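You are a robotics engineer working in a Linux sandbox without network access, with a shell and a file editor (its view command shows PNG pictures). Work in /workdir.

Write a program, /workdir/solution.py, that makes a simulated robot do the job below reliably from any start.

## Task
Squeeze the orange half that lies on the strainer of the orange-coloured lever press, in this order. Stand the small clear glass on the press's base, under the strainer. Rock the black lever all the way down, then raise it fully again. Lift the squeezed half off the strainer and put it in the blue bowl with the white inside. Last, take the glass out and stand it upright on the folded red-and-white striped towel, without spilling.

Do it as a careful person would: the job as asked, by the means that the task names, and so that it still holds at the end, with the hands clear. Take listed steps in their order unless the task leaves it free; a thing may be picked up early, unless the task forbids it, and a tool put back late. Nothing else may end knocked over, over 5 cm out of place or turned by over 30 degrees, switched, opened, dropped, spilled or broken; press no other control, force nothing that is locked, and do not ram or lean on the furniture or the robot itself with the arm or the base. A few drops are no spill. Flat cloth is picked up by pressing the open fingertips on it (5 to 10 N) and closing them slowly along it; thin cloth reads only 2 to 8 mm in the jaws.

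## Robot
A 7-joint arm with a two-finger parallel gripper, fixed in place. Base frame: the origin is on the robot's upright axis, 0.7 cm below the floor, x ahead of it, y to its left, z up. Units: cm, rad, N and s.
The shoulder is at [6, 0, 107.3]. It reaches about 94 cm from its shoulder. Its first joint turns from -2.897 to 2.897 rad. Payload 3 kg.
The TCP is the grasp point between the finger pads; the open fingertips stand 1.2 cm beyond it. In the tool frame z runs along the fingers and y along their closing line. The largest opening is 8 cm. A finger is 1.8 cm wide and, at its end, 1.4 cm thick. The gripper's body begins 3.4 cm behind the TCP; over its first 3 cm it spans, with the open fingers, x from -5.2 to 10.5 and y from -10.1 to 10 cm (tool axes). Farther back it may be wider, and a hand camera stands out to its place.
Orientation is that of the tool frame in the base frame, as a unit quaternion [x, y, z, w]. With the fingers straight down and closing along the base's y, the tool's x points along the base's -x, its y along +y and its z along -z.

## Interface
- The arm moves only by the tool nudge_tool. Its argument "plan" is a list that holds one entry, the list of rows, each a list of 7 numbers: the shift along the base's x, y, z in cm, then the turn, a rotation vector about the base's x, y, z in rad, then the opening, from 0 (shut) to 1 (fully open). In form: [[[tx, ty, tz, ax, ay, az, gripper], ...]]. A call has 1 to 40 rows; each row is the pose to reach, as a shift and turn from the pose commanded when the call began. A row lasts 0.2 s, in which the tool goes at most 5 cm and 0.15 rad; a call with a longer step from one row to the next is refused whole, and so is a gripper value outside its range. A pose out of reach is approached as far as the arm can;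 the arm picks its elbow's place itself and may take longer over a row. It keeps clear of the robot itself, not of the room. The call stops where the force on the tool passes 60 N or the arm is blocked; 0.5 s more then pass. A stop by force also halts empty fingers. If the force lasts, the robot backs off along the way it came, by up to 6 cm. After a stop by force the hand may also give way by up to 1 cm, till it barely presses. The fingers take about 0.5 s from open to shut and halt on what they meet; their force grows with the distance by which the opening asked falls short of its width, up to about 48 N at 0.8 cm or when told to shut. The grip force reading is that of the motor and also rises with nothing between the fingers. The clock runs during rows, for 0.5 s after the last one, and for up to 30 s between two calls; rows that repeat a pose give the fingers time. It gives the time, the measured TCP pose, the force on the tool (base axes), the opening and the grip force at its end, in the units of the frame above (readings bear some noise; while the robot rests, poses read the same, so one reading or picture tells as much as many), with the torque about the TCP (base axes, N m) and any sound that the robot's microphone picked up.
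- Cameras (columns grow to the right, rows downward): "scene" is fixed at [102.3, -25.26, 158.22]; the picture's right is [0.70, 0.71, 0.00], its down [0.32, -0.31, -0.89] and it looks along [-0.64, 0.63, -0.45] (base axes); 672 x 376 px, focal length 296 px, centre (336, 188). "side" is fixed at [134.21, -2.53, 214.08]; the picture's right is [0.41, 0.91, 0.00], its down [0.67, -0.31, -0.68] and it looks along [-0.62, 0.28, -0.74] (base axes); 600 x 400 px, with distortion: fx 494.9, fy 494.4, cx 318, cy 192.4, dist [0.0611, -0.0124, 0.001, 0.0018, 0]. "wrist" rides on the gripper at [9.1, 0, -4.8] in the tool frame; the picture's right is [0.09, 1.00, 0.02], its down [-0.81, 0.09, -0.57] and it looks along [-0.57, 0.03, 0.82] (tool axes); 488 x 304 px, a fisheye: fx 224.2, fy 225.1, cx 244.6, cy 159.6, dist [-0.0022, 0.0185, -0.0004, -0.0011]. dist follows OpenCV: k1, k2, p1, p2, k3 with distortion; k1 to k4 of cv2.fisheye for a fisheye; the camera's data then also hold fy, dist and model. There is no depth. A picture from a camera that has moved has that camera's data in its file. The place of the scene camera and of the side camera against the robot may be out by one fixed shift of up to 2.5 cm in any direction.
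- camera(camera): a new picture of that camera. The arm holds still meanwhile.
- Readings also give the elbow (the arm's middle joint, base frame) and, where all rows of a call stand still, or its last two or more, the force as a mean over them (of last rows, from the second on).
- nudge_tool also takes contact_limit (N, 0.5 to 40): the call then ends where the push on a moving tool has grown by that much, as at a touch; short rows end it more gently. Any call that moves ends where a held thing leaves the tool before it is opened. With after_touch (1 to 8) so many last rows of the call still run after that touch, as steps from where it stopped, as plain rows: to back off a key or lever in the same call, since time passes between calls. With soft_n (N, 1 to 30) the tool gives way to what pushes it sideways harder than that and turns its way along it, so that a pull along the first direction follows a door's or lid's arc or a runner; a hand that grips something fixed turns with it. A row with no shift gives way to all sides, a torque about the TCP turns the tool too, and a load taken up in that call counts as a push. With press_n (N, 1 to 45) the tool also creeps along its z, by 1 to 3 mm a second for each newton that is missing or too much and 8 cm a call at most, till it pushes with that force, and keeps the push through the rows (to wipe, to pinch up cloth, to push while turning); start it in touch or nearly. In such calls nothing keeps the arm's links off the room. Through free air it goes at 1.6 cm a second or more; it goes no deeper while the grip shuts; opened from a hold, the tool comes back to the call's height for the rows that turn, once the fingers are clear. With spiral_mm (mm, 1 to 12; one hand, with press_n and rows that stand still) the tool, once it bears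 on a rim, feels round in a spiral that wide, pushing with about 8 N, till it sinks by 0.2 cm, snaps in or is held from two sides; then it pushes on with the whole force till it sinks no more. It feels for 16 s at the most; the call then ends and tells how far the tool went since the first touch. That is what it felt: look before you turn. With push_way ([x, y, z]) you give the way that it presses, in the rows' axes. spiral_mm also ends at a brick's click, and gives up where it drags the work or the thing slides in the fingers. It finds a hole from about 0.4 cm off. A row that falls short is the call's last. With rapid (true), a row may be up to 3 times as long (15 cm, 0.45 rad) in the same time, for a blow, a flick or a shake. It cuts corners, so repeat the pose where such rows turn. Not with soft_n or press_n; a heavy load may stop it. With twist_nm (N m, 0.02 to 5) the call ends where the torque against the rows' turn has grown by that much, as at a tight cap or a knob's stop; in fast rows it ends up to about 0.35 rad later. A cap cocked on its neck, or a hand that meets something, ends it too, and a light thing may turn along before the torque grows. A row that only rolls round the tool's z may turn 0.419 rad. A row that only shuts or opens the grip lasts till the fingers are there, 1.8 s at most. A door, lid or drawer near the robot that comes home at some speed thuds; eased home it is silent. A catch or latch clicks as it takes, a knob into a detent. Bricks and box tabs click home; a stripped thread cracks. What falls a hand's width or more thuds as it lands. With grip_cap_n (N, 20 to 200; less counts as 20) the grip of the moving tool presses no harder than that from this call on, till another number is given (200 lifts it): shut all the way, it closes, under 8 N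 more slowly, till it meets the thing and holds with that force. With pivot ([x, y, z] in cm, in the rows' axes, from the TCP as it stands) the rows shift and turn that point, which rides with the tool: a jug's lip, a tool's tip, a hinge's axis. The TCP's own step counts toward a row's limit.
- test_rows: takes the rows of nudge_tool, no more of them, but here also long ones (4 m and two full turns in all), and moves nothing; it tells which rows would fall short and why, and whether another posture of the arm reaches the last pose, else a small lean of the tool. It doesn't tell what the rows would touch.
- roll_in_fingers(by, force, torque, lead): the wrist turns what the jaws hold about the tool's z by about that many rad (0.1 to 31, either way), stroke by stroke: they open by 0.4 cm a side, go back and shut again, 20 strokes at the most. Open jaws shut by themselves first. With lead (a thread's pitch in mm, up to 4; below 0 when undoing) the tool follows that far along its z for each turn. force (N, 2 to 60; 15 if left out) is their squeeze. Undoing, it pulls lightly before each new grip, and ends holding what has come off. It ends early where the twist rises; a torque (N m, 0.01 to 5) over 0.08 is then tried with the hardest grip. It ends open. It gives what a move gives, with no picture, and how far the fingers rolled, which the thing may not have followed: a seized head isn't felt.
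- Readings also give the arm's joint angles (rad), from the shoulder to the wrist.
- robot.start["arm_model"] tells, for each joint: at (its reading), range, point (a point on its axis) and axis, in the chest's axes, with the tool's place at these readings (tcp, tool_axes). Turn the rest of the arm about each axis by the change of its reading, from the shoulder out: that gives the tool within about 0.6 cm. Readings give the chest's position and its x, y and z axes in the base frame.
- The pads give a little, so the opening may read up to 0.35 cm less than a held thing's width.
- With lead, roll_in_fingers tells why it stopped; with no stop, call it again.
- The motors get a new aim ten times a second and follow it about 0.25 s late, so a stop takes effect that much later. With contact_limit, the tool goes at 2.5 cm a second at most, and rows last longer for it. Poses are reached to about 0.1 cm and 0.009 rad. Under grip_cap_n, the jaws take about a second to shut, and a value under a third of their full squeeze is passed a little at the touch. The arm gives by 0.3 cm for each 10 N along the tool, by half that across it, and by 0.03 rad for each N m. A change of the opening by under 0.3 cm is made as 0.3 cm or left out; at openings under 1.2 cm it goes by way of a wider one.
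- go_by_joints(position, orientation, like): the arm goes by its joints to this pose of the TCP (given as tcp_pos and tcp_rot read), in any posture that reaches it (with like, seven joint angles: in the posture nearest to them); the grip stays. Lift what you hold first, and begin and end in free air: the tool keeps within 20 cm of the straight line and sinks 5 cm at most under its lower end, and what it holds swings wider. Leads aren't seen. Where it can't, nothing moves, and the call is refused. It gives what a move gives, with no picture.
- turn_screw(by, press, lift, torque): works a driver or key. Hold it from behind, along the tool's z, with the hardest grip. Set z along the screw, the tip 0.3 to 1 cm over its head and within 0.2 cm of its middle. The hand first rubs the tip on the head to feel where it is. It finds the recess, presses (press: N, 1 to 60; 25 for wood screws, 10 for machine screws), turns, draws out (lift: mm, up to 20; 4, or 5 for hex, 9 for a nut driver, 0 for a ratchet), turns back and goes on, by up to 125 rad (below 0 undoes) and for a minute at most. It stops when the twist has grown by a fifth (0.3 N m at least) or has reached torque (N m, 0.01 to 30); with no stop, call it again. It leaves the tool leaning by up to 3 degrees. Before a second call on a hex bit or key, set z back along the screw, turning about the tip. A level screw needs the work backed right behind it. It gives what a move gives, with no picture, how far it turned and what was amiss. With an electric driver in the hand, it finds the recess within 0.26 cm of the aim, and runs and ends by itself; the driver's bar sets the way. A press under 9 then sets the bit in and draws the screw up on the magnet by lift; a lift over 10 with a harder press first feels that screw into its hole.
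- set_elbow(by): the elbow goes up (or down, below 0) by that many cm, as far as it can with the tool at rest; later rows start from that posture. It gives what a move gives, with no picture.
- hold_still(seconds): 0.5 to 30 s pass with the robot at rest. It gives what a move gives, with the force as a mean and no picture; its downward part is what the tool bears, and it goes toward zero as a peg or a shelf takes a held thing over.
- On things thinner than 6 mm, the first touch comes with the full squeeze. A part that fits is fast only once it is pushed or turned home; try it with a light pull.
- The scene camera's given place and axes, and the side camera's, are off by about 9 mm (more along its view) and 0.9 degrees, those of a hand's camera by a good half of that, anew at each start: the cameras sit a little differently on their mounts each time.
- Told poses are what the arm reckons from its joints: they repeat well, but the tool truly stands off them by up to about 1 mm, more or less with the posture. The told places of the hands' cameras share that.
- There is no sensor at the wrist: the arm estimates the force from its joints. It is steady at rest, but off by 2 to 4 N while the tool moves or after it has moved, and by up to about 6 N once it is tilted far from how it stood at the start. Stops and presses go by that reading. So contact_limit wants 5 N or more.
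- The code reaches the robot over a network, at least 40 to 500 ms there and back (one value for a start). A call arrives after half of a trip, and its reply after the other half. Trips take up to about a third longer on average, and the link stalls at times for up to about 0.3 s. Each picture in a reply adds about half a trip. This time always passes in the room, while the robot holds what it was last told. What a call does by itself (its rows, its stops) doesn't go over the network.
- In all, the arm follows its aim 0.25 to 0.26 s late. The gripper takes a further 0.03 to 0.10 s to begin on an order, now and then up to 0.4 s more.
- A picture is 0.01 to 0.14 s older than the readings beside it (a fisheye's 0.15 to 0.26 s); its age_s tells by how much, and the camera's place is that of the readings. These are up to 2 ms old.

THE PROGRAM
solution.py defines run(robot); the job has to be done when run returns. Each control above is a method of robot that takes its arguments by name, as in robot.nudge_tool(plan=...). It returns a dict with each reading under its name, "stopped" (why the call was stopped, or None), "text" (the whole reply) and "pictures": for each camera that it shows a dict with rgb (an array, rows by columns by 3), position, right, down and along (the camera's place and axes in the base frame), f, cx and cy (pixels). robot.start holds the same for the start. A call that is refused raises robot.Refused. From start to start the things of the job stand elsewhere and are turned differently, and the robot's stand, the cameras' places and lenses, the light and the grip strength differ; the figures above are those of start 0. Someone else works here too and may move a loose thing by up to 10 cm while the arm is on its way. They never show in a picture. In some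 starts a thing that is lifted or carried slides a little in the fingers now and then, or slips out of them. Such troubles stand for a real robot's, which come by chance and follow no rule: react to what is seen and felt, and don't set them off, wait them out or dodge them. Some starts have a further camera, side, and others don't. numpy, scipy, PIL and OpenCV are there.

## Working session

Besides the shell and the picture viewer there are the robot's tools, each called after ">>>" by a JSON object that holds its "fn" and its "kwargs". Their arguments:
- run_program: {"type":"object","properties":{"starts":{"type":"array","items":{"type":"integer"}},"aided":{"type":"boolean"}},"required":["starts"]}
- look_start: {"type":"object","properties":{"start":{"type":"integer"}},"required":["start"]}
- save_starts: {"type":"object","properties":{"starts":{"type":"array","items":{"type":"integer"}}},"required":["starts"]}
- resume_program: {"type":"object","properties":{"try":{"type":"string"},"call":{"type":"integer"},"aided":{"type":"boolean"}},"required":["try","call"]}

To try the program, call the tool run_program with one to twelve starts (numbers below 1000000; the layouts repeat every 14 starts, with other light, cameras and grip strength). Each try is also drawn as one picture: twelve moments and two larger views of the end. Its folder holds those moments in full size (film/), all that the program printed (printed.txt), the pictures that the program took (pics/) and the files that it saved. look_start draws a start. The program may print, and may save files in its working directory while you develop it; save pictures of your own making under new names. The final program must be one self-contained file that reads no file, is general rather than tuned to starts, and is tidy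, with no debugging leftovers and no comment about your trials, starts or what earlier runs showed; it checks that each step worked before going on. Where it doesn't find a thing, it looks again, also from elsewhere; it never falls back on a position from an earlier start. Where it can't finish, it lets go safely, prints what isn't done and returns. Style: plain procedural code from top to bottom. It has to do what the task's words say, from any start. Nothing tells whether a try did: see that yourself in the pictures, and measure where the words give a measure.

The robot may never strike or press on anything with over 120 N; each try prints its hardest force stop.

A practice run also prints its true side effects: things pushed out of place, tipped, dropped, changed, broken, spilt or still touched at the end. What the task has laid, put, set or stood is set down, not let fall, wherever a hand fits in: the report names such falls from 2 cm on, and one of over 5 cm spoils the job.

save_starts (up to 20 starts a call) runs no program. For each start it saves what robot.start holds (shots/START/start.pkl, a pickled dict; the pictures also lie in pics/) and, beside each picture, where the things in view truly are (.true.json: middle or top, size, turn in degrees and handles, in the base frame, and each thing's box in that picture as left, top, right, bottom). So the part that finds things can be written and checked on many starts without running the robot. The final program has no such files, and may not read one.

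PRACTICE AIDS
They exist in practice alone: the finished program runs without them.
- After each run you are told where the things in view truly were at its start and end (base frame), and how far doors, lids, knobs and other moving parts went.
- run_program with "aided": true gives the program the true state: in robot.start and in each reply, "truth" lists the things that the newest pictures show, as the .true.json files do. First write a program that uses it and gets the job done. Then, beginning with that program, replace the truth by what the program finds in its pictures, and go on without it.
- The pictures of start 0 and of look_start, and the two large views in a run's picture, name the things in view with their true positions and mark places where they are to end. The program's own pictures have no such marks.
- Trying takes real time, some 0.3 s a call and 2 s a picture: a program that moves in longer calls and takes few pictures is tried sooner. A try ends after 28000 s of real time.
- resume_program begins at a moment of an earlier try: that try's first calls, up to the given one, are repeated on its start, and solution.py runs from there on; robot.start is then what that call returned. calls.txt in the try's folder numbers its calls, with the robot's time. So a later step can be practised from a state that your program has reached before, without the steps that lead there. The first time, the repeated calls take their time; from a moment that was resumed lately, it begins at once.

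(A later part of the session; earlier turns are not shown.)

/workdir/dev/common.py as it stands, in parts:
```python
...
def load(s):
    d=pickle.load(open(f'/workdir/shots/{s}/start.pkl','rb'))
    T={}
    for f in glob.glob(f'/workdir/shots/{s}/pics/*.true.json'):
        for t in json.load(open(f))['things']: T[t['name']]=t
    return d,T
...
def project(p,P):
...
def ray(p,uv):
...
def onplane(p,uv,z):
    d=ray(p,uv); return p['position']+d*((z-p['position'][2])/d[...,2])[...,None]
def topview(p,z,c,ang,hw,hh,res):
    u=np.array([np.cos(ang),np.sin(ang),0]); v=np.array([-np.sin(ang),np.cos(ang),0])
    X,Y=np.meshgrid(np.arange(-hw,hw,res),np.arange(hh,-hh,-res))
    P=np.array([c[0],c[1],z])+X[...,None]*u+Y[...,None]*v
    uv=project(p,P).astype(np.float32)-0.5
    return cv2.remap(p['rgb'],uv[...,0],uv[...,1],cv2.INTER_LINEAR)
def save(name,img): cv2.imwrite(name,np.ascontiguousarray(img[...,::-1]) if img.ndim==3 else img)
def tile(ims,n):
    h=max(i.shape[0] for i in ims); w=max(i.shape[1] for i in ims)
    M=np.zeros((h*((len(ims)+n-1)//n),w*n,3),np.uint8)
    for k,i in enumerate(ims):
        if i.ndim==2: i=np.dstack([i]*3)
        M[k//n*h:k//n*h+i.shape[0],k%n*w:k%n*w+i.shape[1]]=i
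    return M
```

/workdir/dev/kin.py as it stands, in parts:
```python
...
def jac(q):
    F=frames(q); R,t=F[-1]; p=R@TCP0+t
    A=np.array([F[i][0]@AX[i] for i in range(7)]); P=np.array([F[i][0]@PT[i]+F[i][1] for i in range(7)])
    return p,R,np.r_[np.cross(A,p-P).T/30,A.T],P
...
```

>>> {"fn": "run_program", "kwargs": {"starts": [5], "aided": true}}

```text
start 5: the program ran to its end; ended at 26 s after 16 calls; force stops 0; side effects: none; picture: runs/002_start5/film.png
truly, at the start (base frame, cm): juice glass middle [63.2, -27.0, 94.9], turned -125.0 degrees; citrus press stand top [55.2, -48.7, 92.4], turned -139.0 degrees; citrus press lever middle [55.9, -49.6, 123.2], turned to -62.0 degrees (shut -62.0, open 0.0); orange half middle [55.4, -49.0, 107.4], turned -49.0 degrees; cereal bowl middle [31.2, -69.9, 93.4], turned 70.0 degrees; folded tea towel middle [86.0, -33.7, 91.3], turned -92.0 degrees
truly, at the end (base frame, cm): juice glass middle [63.2, -27.0, 94.9], turned -125.0 degrees; citrus press stand top [55.2, -48.7, 92.4], turned -139.0 degrees; citrus press lever middle [55.9, -49.6, 123.2], turned to -62.0 degrees (shut -62.0, open 0.0); orange half middle [55.4, -49.0, 107.4], turned -49.0 degrees; cereal bowl middle [31.2, -69.9, 93.4], turned 70.0 degrees; folded tea towel middle [86.0, -33.7, 91.3], turned -92.0 degrees; citrus press middle [51.4, -44.4, 101.8], turned -139.0 degrees; flatware drawer middle [46.1, -45.6, 73.2], slid to 0.0 (shut 0.0, open 44.0)
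truly, parts that move: citrus press lever turns from -62 (shut) to 0 (open) degrees: -62 at the start, -62 to -62 on the way, -62 at the end; flatware drawer slides from 0 (shut) to 440 (open) mm: 0 at the start, 0 to 0 on the way, 0 at the end
/workdir/runs/002_start5 ['Refused', 'start']
1  t 2.5 p [40.79, -32.08, 137.44] F [0.5, 0.3, -1.2] M [0.03, 0.05, 0.01] o 8.0 0.0 q [-0.92, -0.138, 0.152, 1.429, 0.021, 1.85, 0.094] 
t: 2.5
tcp_pos: [40.79, -32.08, 137.44]
tcp_rot: [0.416, 0.91, 0.001, -0.002]
ft_force: [0.5, 0.3, -1.2]
torque: [0.03, 0.05, 0.01]
opening: 8.0
grasp_force: 0.0
joint angles: [-0.92, -0.138, 0.152, 1.429, 0.021, 1.85, 0.094]
elbow: [9.29, -2.2, 139.7]
joints allow a turn about the tool's z of: [1.92, -3.665]
chest position: [0.01, -0.01, 107.29]
chest axes: [[1.0, 0.0, -0.0001], [0.0, 1.0, 0.0001], [0.0001, -0.0001, 1.0]] []
taken ['stopped', 'text', 'taken', 'truth', 'pictures']
3  t 5.6 p [43.38, -35.13, 117.42] F [1.7, -0.8, 0.7] M [0.09, 0.29, 0.08] o 8.0 0.1 q [-0.885, -0.154, 0.122, 1.976, 0.019, 1.321, 0.084] 
5  t 8.2 p [40.79, -32.08, 106.4] F [0.7, -1.4, -0.3] M [0.16, 0.29, 0.15] o 8.0 0.0 q [-0.918, -0.367, 0.183, 2.587, 0.042, 0.569, 0.087] 
7  t 11.6 p [59.61, -26.39, 106.41] F [0.4, -0.1, -0.4] M [-0.1, 0.06, 0.16] o 8.0 0.1 q [-0.963, 0.129, 0.609, 1.986, -0.492, 1.002, 1.541] 
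9  t 16.2 p [68.13, -29.66, 112.83] F [0.9, 0.8, -0.8] M [-0.16, 0.17, 0.16] o 8.0 0.1 q [-0.756, 0.524, 0.572, 1.276, -0.611, 1.524, 1.874] stopped in row 6: the arm was blocked (hand on something outside); the commanded pose is now the measured one
11  t 18.3 p [68.83, -29.87, 113.26] F [2.0, -0.3, -2.4] M [-0.08, 0.34, 0.1] o 8.0 0.0 q [-0.768, 0.559, 0.592, 1.216, -0.574, 1.532, 1.754] stopped in row 3: the arm was blocked (hand on something outside); the commanded pose is now the measured one
13  t 22.9 p [56.77, -27.59, 112.31] F [1.4, -0.1, -0.2] M [0.03, 0.32, 0.0] o 8.0 0.0 q [-1.306, 0.171, 0.874, 1.77, -0.147, 1.353, -0.072] 
15  t 25.5 p [52.18, -22.25, 106.3] F [-0.6, 0.3, -0.1] M [0.0, -0.05, -0.04] o 8.0 0.0 q [-1.335, -0.265, 0.852, 2.332, 0.298, 0.833, -0.333]
```

View /workdir/runs/002_start5/film.png

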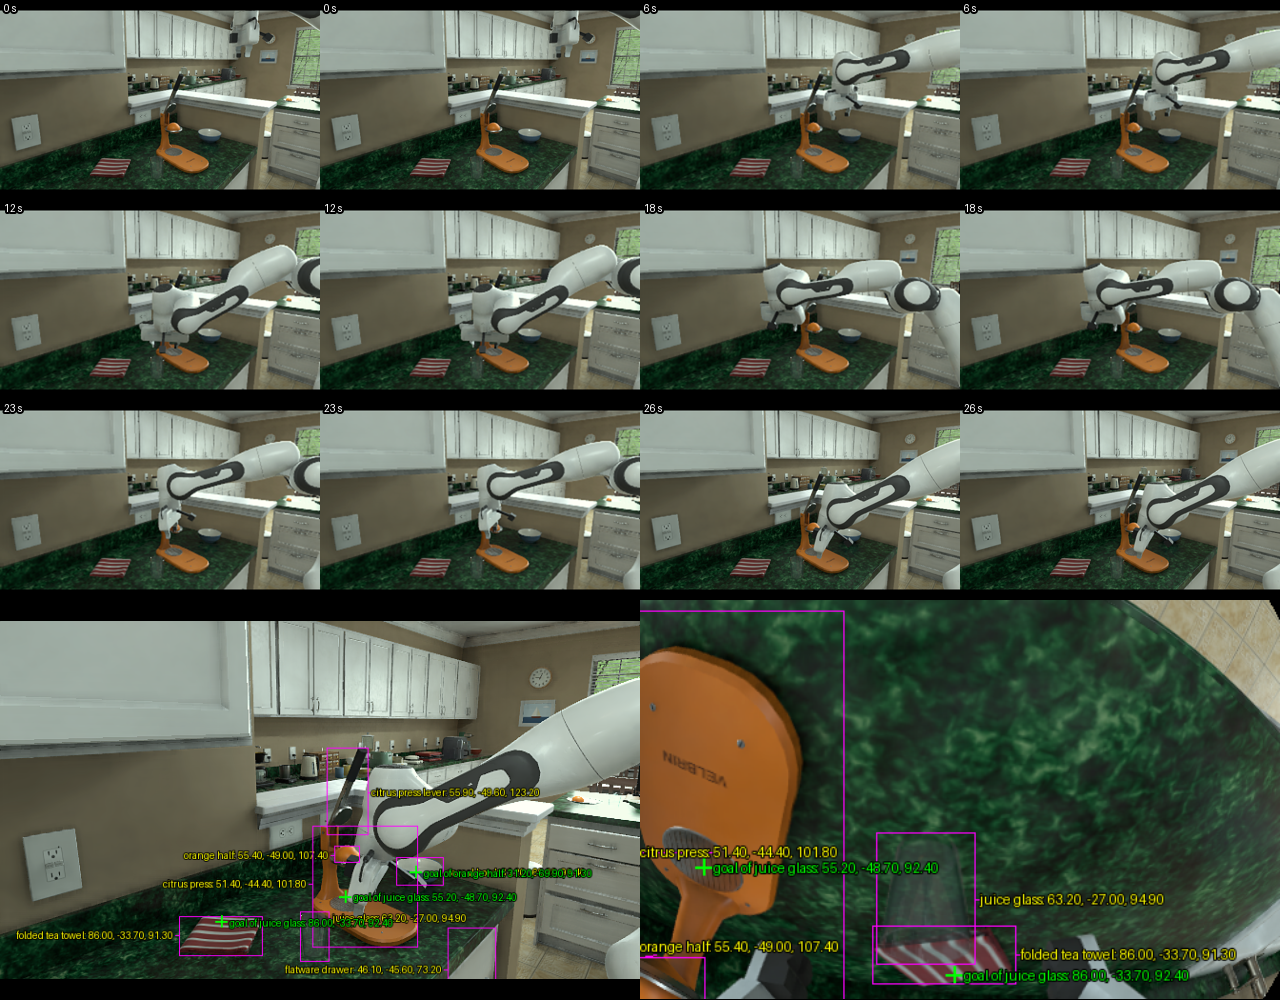

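```bash
cd /workdir; ls runs/002_start5 runs/002_start5/*/; cat runs/002_start5/calls.txt | cut -c1-150; cd dev; python3 -c "
from common import *
L=pickle.load(open('../runs/002_start5/log.pkl','rb'))
ims=[d['pictures']['wrist']['rgb'] for n,k,d in L if n=='camera']
save('z.png',cv2.resize(tile(ims,2),None,fx=1.4,fy=1.4,interpolation=cv2.INTER_CUBIC))
"
```

```text
runs/002_start5:
calls.txt
film
film.png
log.pkl
pics
printed.txt
solution.py

runs/002_start5/film/:
00_0s.png
01_0s.png
02_6s.png
03_6s.png
04_12s.png
05_12s.png
06_18s.png
07_18s.png
08_23s.png
09_23s.png
10_26s.png
11_26s.png

runs/002_start5/pics/:
000_scene.json
000_scene.png
000_side.json
000_side.png
000_wrist.json
000_wrist.png
002_wrist.json
002_wrist.png
005_wrist.json
005_wrist.png
007_wrist.json
007_wrist.png
010_wrist.json
010_wrist.png
012_wrist.json
012_wrist.png
015_wrist.json
015_wrist.png
017_wrist.json
017_wrist.png
020_wrist.json
020_wrist.png
1 2.5 s nudge_tool
2 2.9 s camera
3 5.6 s nudge_tool
4 6.2 s camera
5 8.2 s nudge_tool
6 8.8 s camera
7 11.6 s nudge_tool
8 12.1 s camera
9 16.2 s nudge_tool
10 16.6 s camera
11 18.3 s nudge_tool
12 18.9 s camera
13 22.9 s nudge_tool
14 23.4 s camera
15 25.5 s nudge_tool
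16 25.9 s camera
```

View /workdir/dev/z.png

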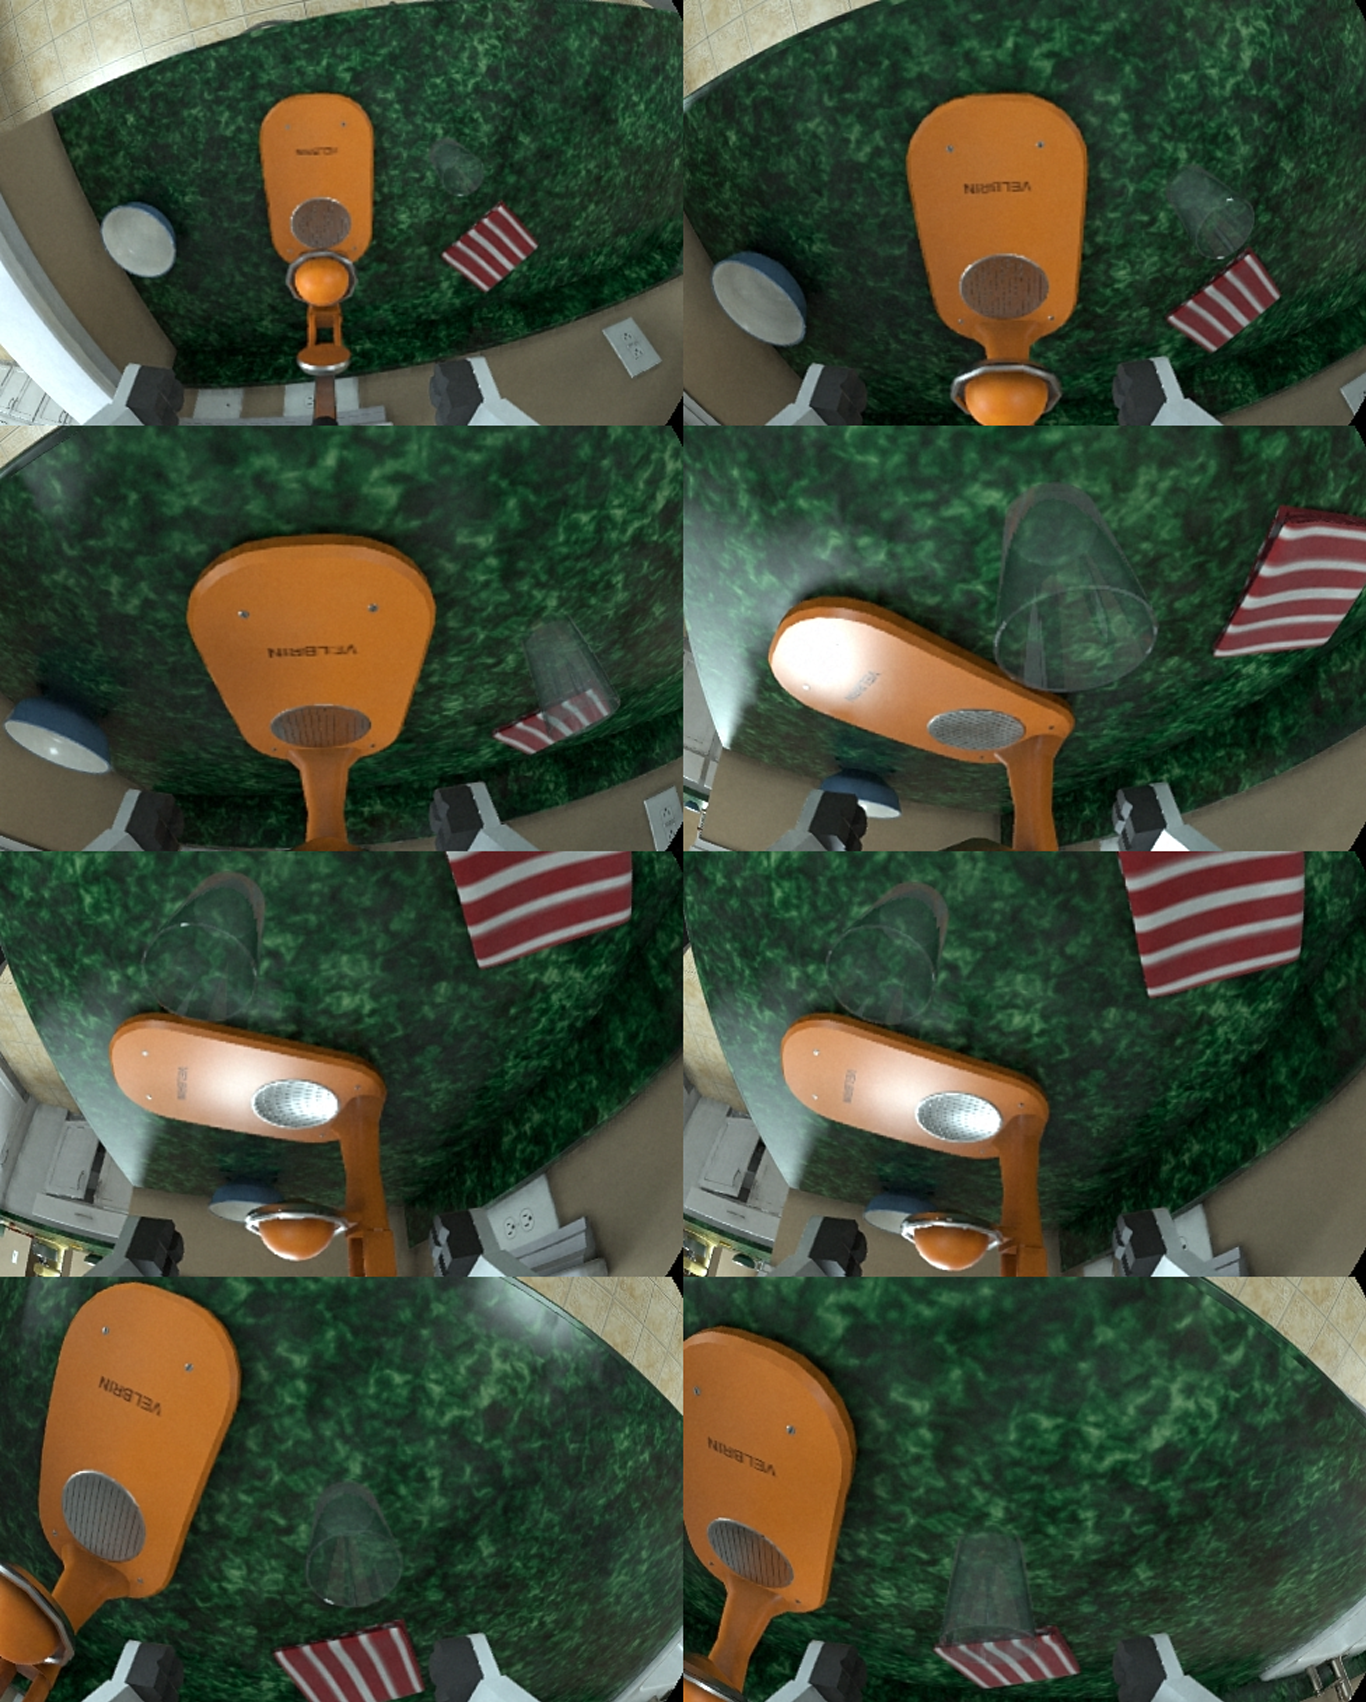

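```bash
cd /workdir/dev; cat > t3.py <<'E'
from common import *
L=pickle.load(open('../runs/002_start5/log.pkl','rb'))
T={}
for n,k,d in L:
    for t in d.get('truth') or []: T[t['name']]=t
for n in T:
    if n not in ('juice glass','cereal bowl'): print(T[n])
print(L[2][2]['taken'])
P=[d['pictures']['wrist'] for n,k,d in L if n=='camera']
st=T['citrus press stand']; ax=T['citrus press lever']['axis']; ang=np.arctan2(ax[1],ax[0])
ims=[]
for p in P[:3]+P[6:7]:
    im=topview(p,st['top'][2]-0.1,np.array(st['top'])+6*np.array([np.sin(ang),-np.cos(ang),0]),ang,11,19,0.04)
    for x in range(-10,11,2): cv2.line(im,(int((x+11)*25),0),(int((x+11)*25),950),(0,255,255) if x==0 else (90,90,255),1)
    for y in range(-24,13,2): cv2.line(im,(0,int((13-y)*25)),(550,int((13-y)*25)),(0,255,255) if y%10==0 else (90,90,255),1)
    ims.append(im)
save('z.png',tile(ims[:3],3))
E
python3 t3.py
```

```text
{'name': 'citrus press stand', 'top': [55.2, -48.7, 92.4], 'size': [9.0, 9.0], 'yaw': -139.0}
{'name': 'citrus press lever', 'centre': [55.9, -49.6, 123.2], 'handles': [[53.4, -46.7, 131.5]], 'moves': 'turns', 'axis': [-0.75, -0.66, 0.0], 'pivot': [60.3, -54.6, 111.6], 'now': -62.0, 'shut_open': [-62.0, 0.0]}
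{'name': 'orange half', 'centre': [55.4, -49.0, 107.4], 'size': [7.2, 7.2, 3.5], 'yaw': -49.0, 'tilt': 0, 'foot_top_z': [105.6, 109.1]}
{'name': 'folded tea towel', 'centre': [86.0, -33.7, 91.3], 'size': [15.8, 16.4, 1.7], 'yaw': -92.0, 'tilt': 0, 'foot_top_z': [90.4, 92.2]}
{'name': 'citrus press', 'centre': [51.4, -44.4, 101.8], 'size': [17.0, 31.0, 22.8], 'yaw': -139.0, 'tilt': 0, 'foot_top_z': [90.4, 113.2]}
{'name': 'flatware drawer', 'centre': [46.1, -45.6, 73.2], 'handles': [[28.0, -30.5, 75.4]], 'moves': 'slides', 'axis': [-0.77, 0.64, 0.0], 'now': 0.0, 'shut_open': [0.0, 44.0]}
```

View /workdir/dev/z.png

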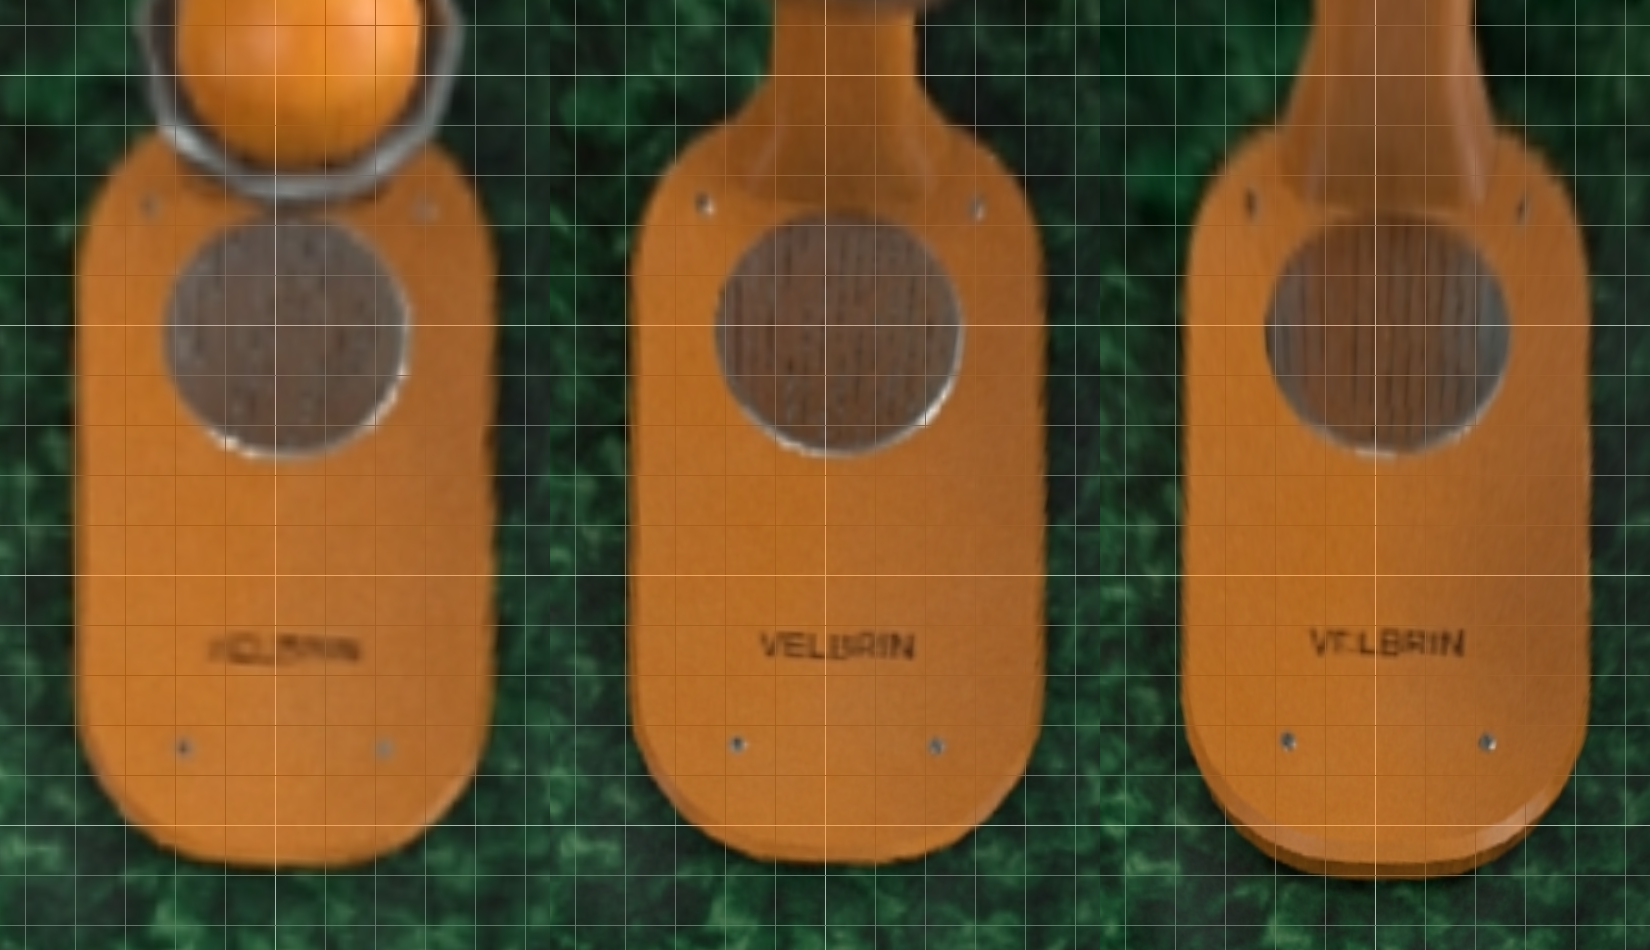

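>>> {"fn": "save_starts", "kwargs": {"starts": [20,21,22,23,24,25,26,27,28,29,30,31,32,33,34,35,36,37,38,39]}}

```text
shots/20: start.pkl, pics/000_scene.true.json, pics/000_wrist.true.json, pics/000_side.true.json
shots/21: start.pkl, pics/000_scene.true.json, pics/000_wrist.true.json, pics/000_side.true.json
shots/22: start.pkl, pics/000_scene.true.json, pics/000_wrist.true.json, pics/000_side.true.json
shots/23: start.pkl, pics/000_scene.true.json, pics/000_wrist.true.json, pics/000_side.true.json
shots/24: start.pkl, pics/000_scene.true.json, pics/000_wrist.true.json, pics/000_side.true.json
shots/25: start.pkl, pics/000_scene.true.json, pics/000_wrist.true.json, pics/000_side.true.json
shots/26: start.pkl, pics/000_scene.true.json, pics/000_wrist.true.json, pics/000_side.true.json
shots/27: start.pkl, pics/000_scene.true.json, pics/000_wrist.true.json, pics/000_side.true.json
shots/28: start.pkl, pics/000_scene.true.json, pics/000_wrist.true.json, pics/000_side.true.json
shots/29: start.pkl, pics/000_scene.true.json, pics/000_wrist.true.json, pics/000_side.true.json
shots/30: start.pkl, pics/000_scene.true.json, pics/000_wrist.true.json, pics/000_side.true.json
shots/31: start.pkl, pics/000_scene.true.json, pics/000_wrist.true.json, pics/000_side.true.json
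shots/32: start.pkl, pics/000_scene.true.json, pics/000_wrist.true.json, pics/000_side.true.json
shots/33: start.pkl, pics/000_scene.true.json, pics/000_wrist.true.json, pics/000_side.true.json
shots/34: start.pkl, pics/000_scene.true.json, pics/000_wrist.true.json, pics/000_side.true.json
shots/35: start.pkl, pics/000_scene.true.json, pics/000_wrist.true.json, pics/000_side.true.json
shots/36: start.pkl, pics/000_scene.true.json, pics/000_wrist.true.json, pics/000_side.true.json
shots/37: start.pkl, pics/000_scene.true.json, pics/000_wrist.true.json, pics/000_side.true.json
shots/38: start.pkl, pics/000_scene.true.json, pics/000_wrist.true.json, pics/000_side.true.json
shots/39: start.pkl, pics/000_scene.true.json, pics/000_wrist.true.json, pics/000_side.true.json
```

>>> {"fn": "save_starts", "kwargs": {"starts": [40,41,42,43,44,45,46,47,48,49,50,51,52,53,54,55,61,75,89,103]}}

```text
shots/40: start.pkl, pics/000_scene.true.json, pics/000_wrist.true.json, pics/000_side.true.json
shots/41: start.pkl, pics/000_scene.true.json, pics/000_wrist.true.json, pics/000_side.true.json
shots/42: start.pkl, pics/000_scene.true.json, pics/000_wrist.true.json, pics/000_side.true.json
shots/43: start.pkl, pics/000_scene.true.json, pics/000_wrist.true.json, pics/000_side.true.json
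shots/44: start.pkl, pics/000_scene.true.json, pics/000_wrist.true.json, pics/000_side.true.json
shots/45: start.pkl, pics/000_scene.true.json, pics/000_wrist.true.json, pics/000_side.true.json
shots/46: start.pkl, pics/000_scene.true.json, pics/000_wrist.true.json, pics/000_side.true.json
shots/47: start.pkl, pics/000_scene.true.json, pics/000_wrist.true.json, pics/000_side.true.json
shots/48: start.pkl, pics/000_scene.true.json, pics/000_wrist.true.json, pics/000_side.true.json
shots/49: start.pkl, pics/000_scene.true.json, pics/000_wrist.true.json, pics/000_side.true.json
shots/50: start.pkl, pics/000_scene.true.json, pics/000_wrist.true.json, pics/000_side.true.json
shots/51: start.pkl, pics/000_scene.true.json, pics/000_wrist.true.json, pics/000_side.true.json
shots/52: start.pkl, pics/000_scene.true.json, pics/000_wrist.true.json, pics/000_side.true.json
shots/53: start.pkl, pics/000_scene.true.json, pics/000_wrist.true.json, pics/000_side.true.json
shots/54: start.pkl, pics/000_scene.true.json, pics/000_wrist.true.json, pics/000_side.true.json
shots/55: start.pkl, pics/000_scene.true.json, pics/000_wrist.true.json, pics/000_side.true.json
shots/61: start.pkl, pics/000_scene.true.json, pics/000_wrist.true.json, pics/000_side.true.json
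shots/75: start.pkl, pics/000_scene.true.json, pics/000_wrist.true.json, pics/000_side.true.json
shots/89: start.pkl, pics/000_scene.true.json, pics/000_wrist.true.json, pics/000_side.true.json
shots/103: start.pkl, pics/000_scene.true.json, pics/000_wrist.true.json, pics/000_side.true.json
```

```bash
cd /workdir/dev; cat > t4.py <<'E'
from common import *
import os
print([s for s in sorted(map(int,os.listdir('../shots'))) if 'side' not in load(s)[0]['pictures']])
L=pickle.load(open('../runs/002_start5/log.pkl','rb'))
P=[d['pictures']['wrist'] for n,k,d in L if n=='camera']
C=onplane(P[0],[50/1.4,107/1.4],90.4); E=onplane(P[0],[400/1.4,10/1.4],90.4)
u=(C-E)/np.linalg.norm(C-E); v=np.array([-u[1],u[0],0]); print(C,u,v)
def box(im,p,a,b,col):
    for i in range(3):
        for j in (0,1):
            for k in (0,1):
                q=np.zeros((60,3)); q[:,i]=np.linspace(a[i],b[i],60); q[:,(i+1)%3]=(a,b)[j][(i+1)%3]; q[:,(i+2)%3]=(a,b)[k][(i+2)%3]
                uv=project(p,C+q@np.array([u,v,[0,0,1]])); uv=uv[uv[:,0]>-5e3]
                if len(uv): cv2.polylines(im,[uv.astype(np.int32)],False,col,1)
ims=[]
for s,c in [(5,'scene'),(33,'scene'),(47,'scene'),(61,'scene'),(75,'side'),(89,'side')]:
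    p=load(s)[0]['pictures'][c]; im=p['rgb'].copy()
    box(im,p,(-140,0,0),(0,63,0),(255,255,0)); box(im,p,(-110,31,45),(-62,65,110),(255,0,0)); box(im,p,(-5,-5,24),(18,88,28),(0,0,255))
    ims.append(im)
save('z.png',tile(ims,2))
E
python3 t4.py
```

```text
[]
[  3.07090981 -60.67980227  90.4       ] [-0.65826086 -0.75278991  0.        ] [ 0.75278991 -0.65826086  0.        ]
```

View /workdir/dev/z.png

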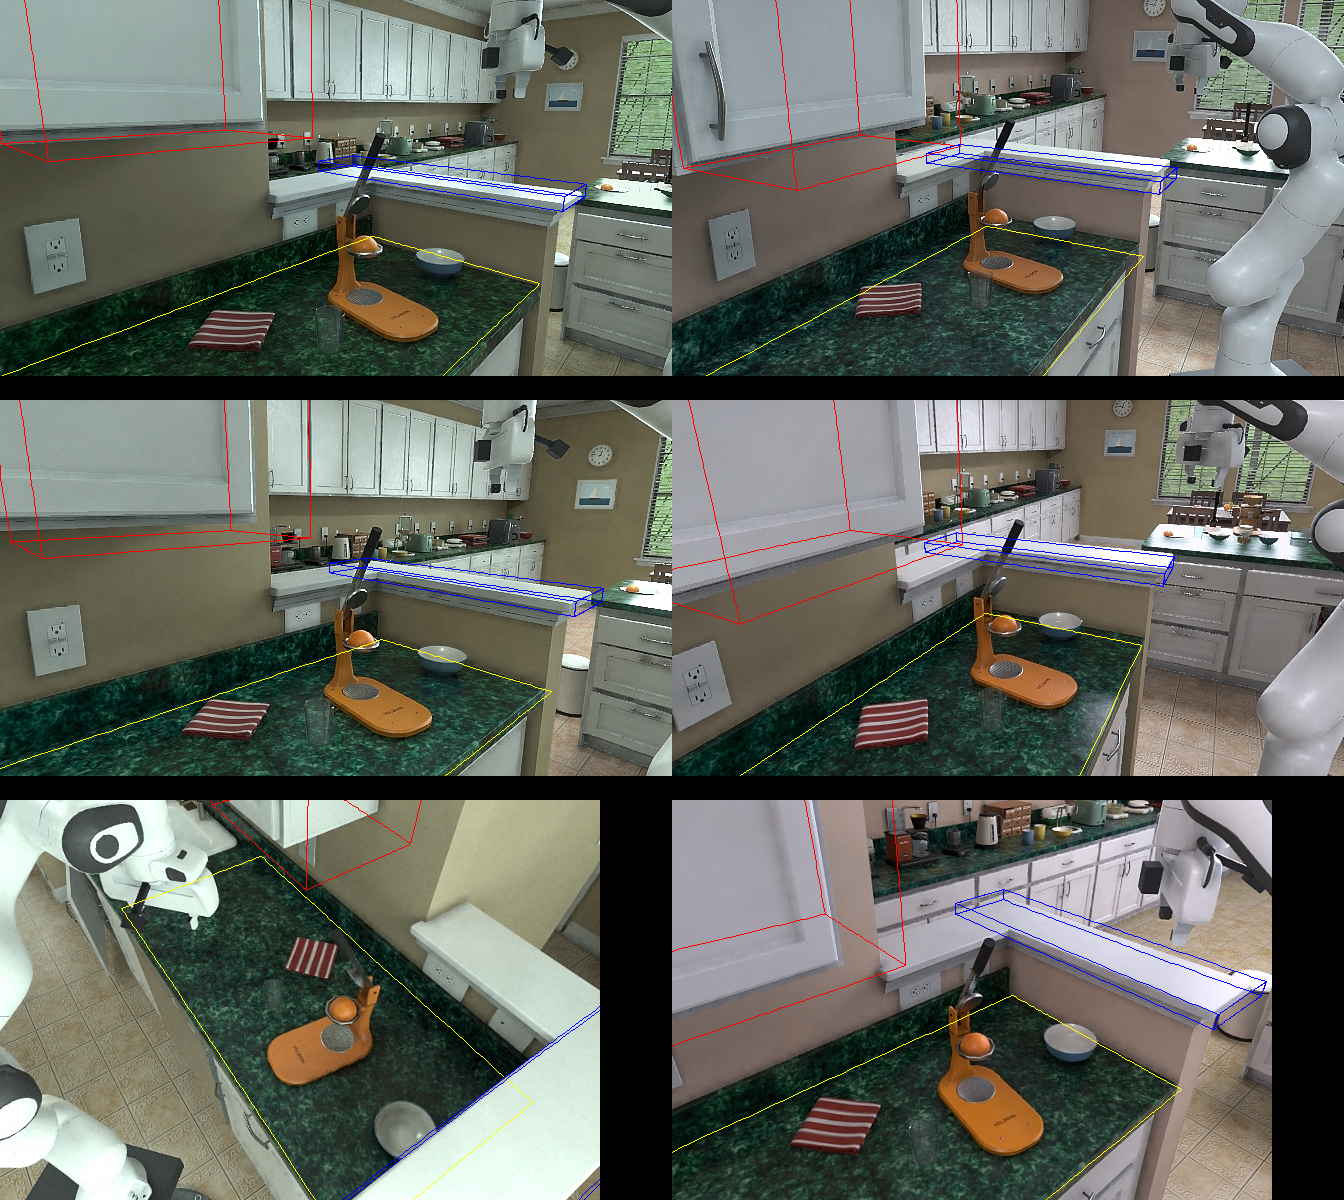

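```bash
cd /workdir/dev; cat >> common.py <<'E'
def tri(obs):
    A=np.zeros((3,3));b=np.zeros(3)
    for p,uv in obs:
        d=ray(p,uv); M=np.eye(3)-np.outer(d,d); A+=M; b+=M@p['position']
    X=np.linalg.solve(A,b); return X,[float(np.round(np.linalg.norm(project(p,X[None])[0]-uv),1)) for p,uv in obs]
np.set_printoptions(precision=2,suppress=True,linewidth=200)
E
cat > t5.py <<'E'
from common import *
C=np.array([3.07,-60.68,90.4]); v=np.array([.77,-.64,0]); v/=np.linalg.norm(v); u=np.array([v[1],-v[0],0]); M=np.array([u,v,[0,0,1]])
g=lambda s,c: load(s)[0]['pictures'][c]
for n,o in dict(cab=[(5,'scene',262,128),(33,'scene',254,121),(47,'scene',256,123),(61,'scene',251,138),(75,'side',291,48),(89,'side',171,165)],
  ledge=[(5,'scene',563,204),(33,'scene',488,176),(47,'scene',575,203),(61,'scene',489,169),(89,'side',543,219)],
  ledge2=[(5,'scene',275,195),(33,'scene',229,172),(47,'scene',279,193),(61,'scene',233,173),(89,'side',214,172),(75,'side',411,126)]).items():
    X,e=tri([(g(s,c),np.array([a,b],float)) for s,c,a,b in o]); print(n,M@(X-C),e)
print('stand',M@(np.array([55.2,-48.7,92.4])-C),'drawer',M@(np.array([28,-30.5,75.4])-C))
from kin import *
for q in ([-0.756, 0.524, 0.572, 1.276, -0.611, 1.524, 1.874],[-0.768, 0.559, 0.592, 1.216, -0.574, 1.532, 1.754]):
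    p,R,J,P=jac(q); print(p,M@(p-20.7*R[:,2]-C),M@(P[5]-C),M@R[:,2])
E
python3 t5.py; python3 -c "
from common import *
ims=[cv2.resize(load(s)[0]['pictures']['scene']['rgb'],None,fx=.45,fy=.45,interpolation=cv2.INTER_AREA) for s in range(16,56)]
save('z.png',tile(ims,5))
for s in range(20,56): d=load(s)[0]; print(s,d['tcp_pos'],d['joint angles'],end=' | ' if s%2==0 else '\n')
"
```

```text
cab [-72.33  35.17  49.01] [7.5, 14.8, 4.5, 5.0, 3.4, 6.1]
ledge [-6.3  -4.67 28.27] [7.5, 5.7, 2.2, 5.6, 3.8]
ledge2 [-49.03  60.59  28.87] [9.9, 13.9, 7.1, 8.8, 2.8, 3.6]
stand [-42.53  32.43   2.  ] drawer [-39.14  -0.12 -15.  ]
[ 68.09 -29.75 112.83] [-72.26  28.81  41.89] [-68.03  21.15  42.83] [ 0.33  0.07 -0.94]
[ 68.98 -29.88 113.15] [-71.46  29.82  42.63] [-67.32  22.08  43.34] [ 0.27  0.06 -0.96]
20 [32.12, 9.87, 150.91] [0.328, -0.374, 0.017, 1.21, 0.009, 2.306, 0.353] | 21 [40.2, 12.98, 145.01] [0.18, -0.316, 0.124, 1.377, 0.044, 2.077, 0.319]
22 [23.16, 24.35, 146.05] [0.579, -0.489, 0.195, 1.475, 0.11, 2.147, 0.813] | 23 [25.44, -27.37, 145.18] [-0.733, -0.398, -0.133, 1.443, -0.059, 2.093, -0.885]
24 [22.61, -24.82, 146.28] [-0.672, -0.475, -0.162, 1.461, -0.089, 2.149, -0.866] | 25 [33.19, -5.21, 151.23] [-0.131, -0.368, -0.031, 1.189, -0.016, 2.32, -0.171]
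26 [56.48, 9.09, 130.64] [0.147, -0.101, 0.03, 1.58, 0.002, 1.663, 0.176] | 27 [42.23, 3.27, 145.43] [0.01, -0.309, 0.052, 1.361, 0.021, 2.087, 0.068]
28 [16.56, 29.19, 149.61] [1.208, -0.335, 0.009, 1.23, 0.003, 2.246, 1.218] | 29 [32.22, -9.57, 149.76] [-0.188, -0.415, -0.084, 1.288, -0.045, 2.267, -0.293]
30 [13.63, -30.7, 144.95] [-1.045, -0.461, -0.157, 1.497, -0.08, 2.098, -1.227] | 31 [6.21, 32.99, 144.96] [1.215, -0.429, 0.204, 1.468, 0.098, 2.093, 1.447]
32 [31.67, -26.15, 148.23] [0.099, -0.29, -0.602, 1.162, -0.204, 2.208, -0.607] | 33 [7.45, -32.73, 144.91] [-1.225, -0.433, -0.175, 1.477, -0.086, 2.091, -1.428]
34 [18.49, 28.02, 146.3] [0.859, -0.452, 0.161, 1.443, 0.084, 2.143, 1.049] | 35 [37.17, 17.41, 145.02] [0.456, -0.337, 0.035, 1.4, 0.012, 2.079, 0.494]
36 [21.93, 25.42, 146.07] [0.707, -0.476, 0.161, 1.47, 0.087, 2.14, 0.895] | 37 [37.54, 16.57, 145.15] [0.387, -0.337, 0.061, 1.396, 0.026, 2.082, 0.459]
38 [30.98, -13.04, 146.33] [-0.04, -0.531, -0.215, 1.489, -0.127, 2.166, -0.302] | 39 [18.58, 28.0, 145.92] [0.845, -0.463, 0.166, 1.464, 0.086, 2.133, 1.04]
40 [-6.72, 40.51, 145.24] [1.086, 0.946, 2.525, 1.03, -1.241, 2.623, -3.643] | 41 [41.01, -1.85, 145.34] [-0.005, -0.346, -0.031, 1.398, -0.012, 2.091, -0.04]
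42 [31.63, 11.16, 149.05] [0.103, -0.445, 0.155, 1.333, 0.086, 2.244, 0.293] | 43 [37.75, -15.87, 145.52] [-0.389, -0.332, -0.051, 1.377, -0.017, 2.094, -0.447]
44 [7.07, -32.79, 144.91] [-1.227, -0.431, -0.18, 1.473, -0.087, 2.091, -1.435] | 45 [6.77, 32.87, 148.43] [1.129, -0.337, 0.257, 1.26, 0.105, 2.208, 1.429]
46 [14.12, -37.51, 145.19] [-1.353, -0.255, -0.003, 1.316, 0.0, 2.079, -1.358] | 47 [28.91, -29.24, 144.93] [-0.85, -0.298, -0.038, 1.367, -0.012, 2.072, -0.894]
48 [37.56, 1.54, 146.25] [0.002, -0.417, 0.026, 1.426, 0.014, 2.133, 0.031] | 49 [36.98, -12.23, 145.03] [-0.168, -0.408, -0.124, 1.457, -0.056, 2.089, -0.311]
50 [21.94, 25.46, 146.02] [0.757, -0.473, 0.134, 1.473, 0.073, 2.138, 0.916] | 51 [32.12, -25.54, 145.17] [-0.026, -0.37, -0.476, 1.363, -0.195, 2.103, -0.574]
52 [19.51, -27.33, 149.73] [-1.037, -0.347, -0.044, 1.236, -0.021, 2.25, -1.089] | 53 [31.22, -12.4, 145.89] [-0.072, -0.536, -0.188, 1.511, -0.115, 2.154, -0.297]
54 [1.28, 33.58, 145.2] [1.815, -0.382, -0.065, 1.433, -0.028, 2.093, 1.74] | 55 [41.04, -2.75, 145.37] [-0.002, -0.346, -0.049, 1.396, -0.021, 2.089, -0.054]
```

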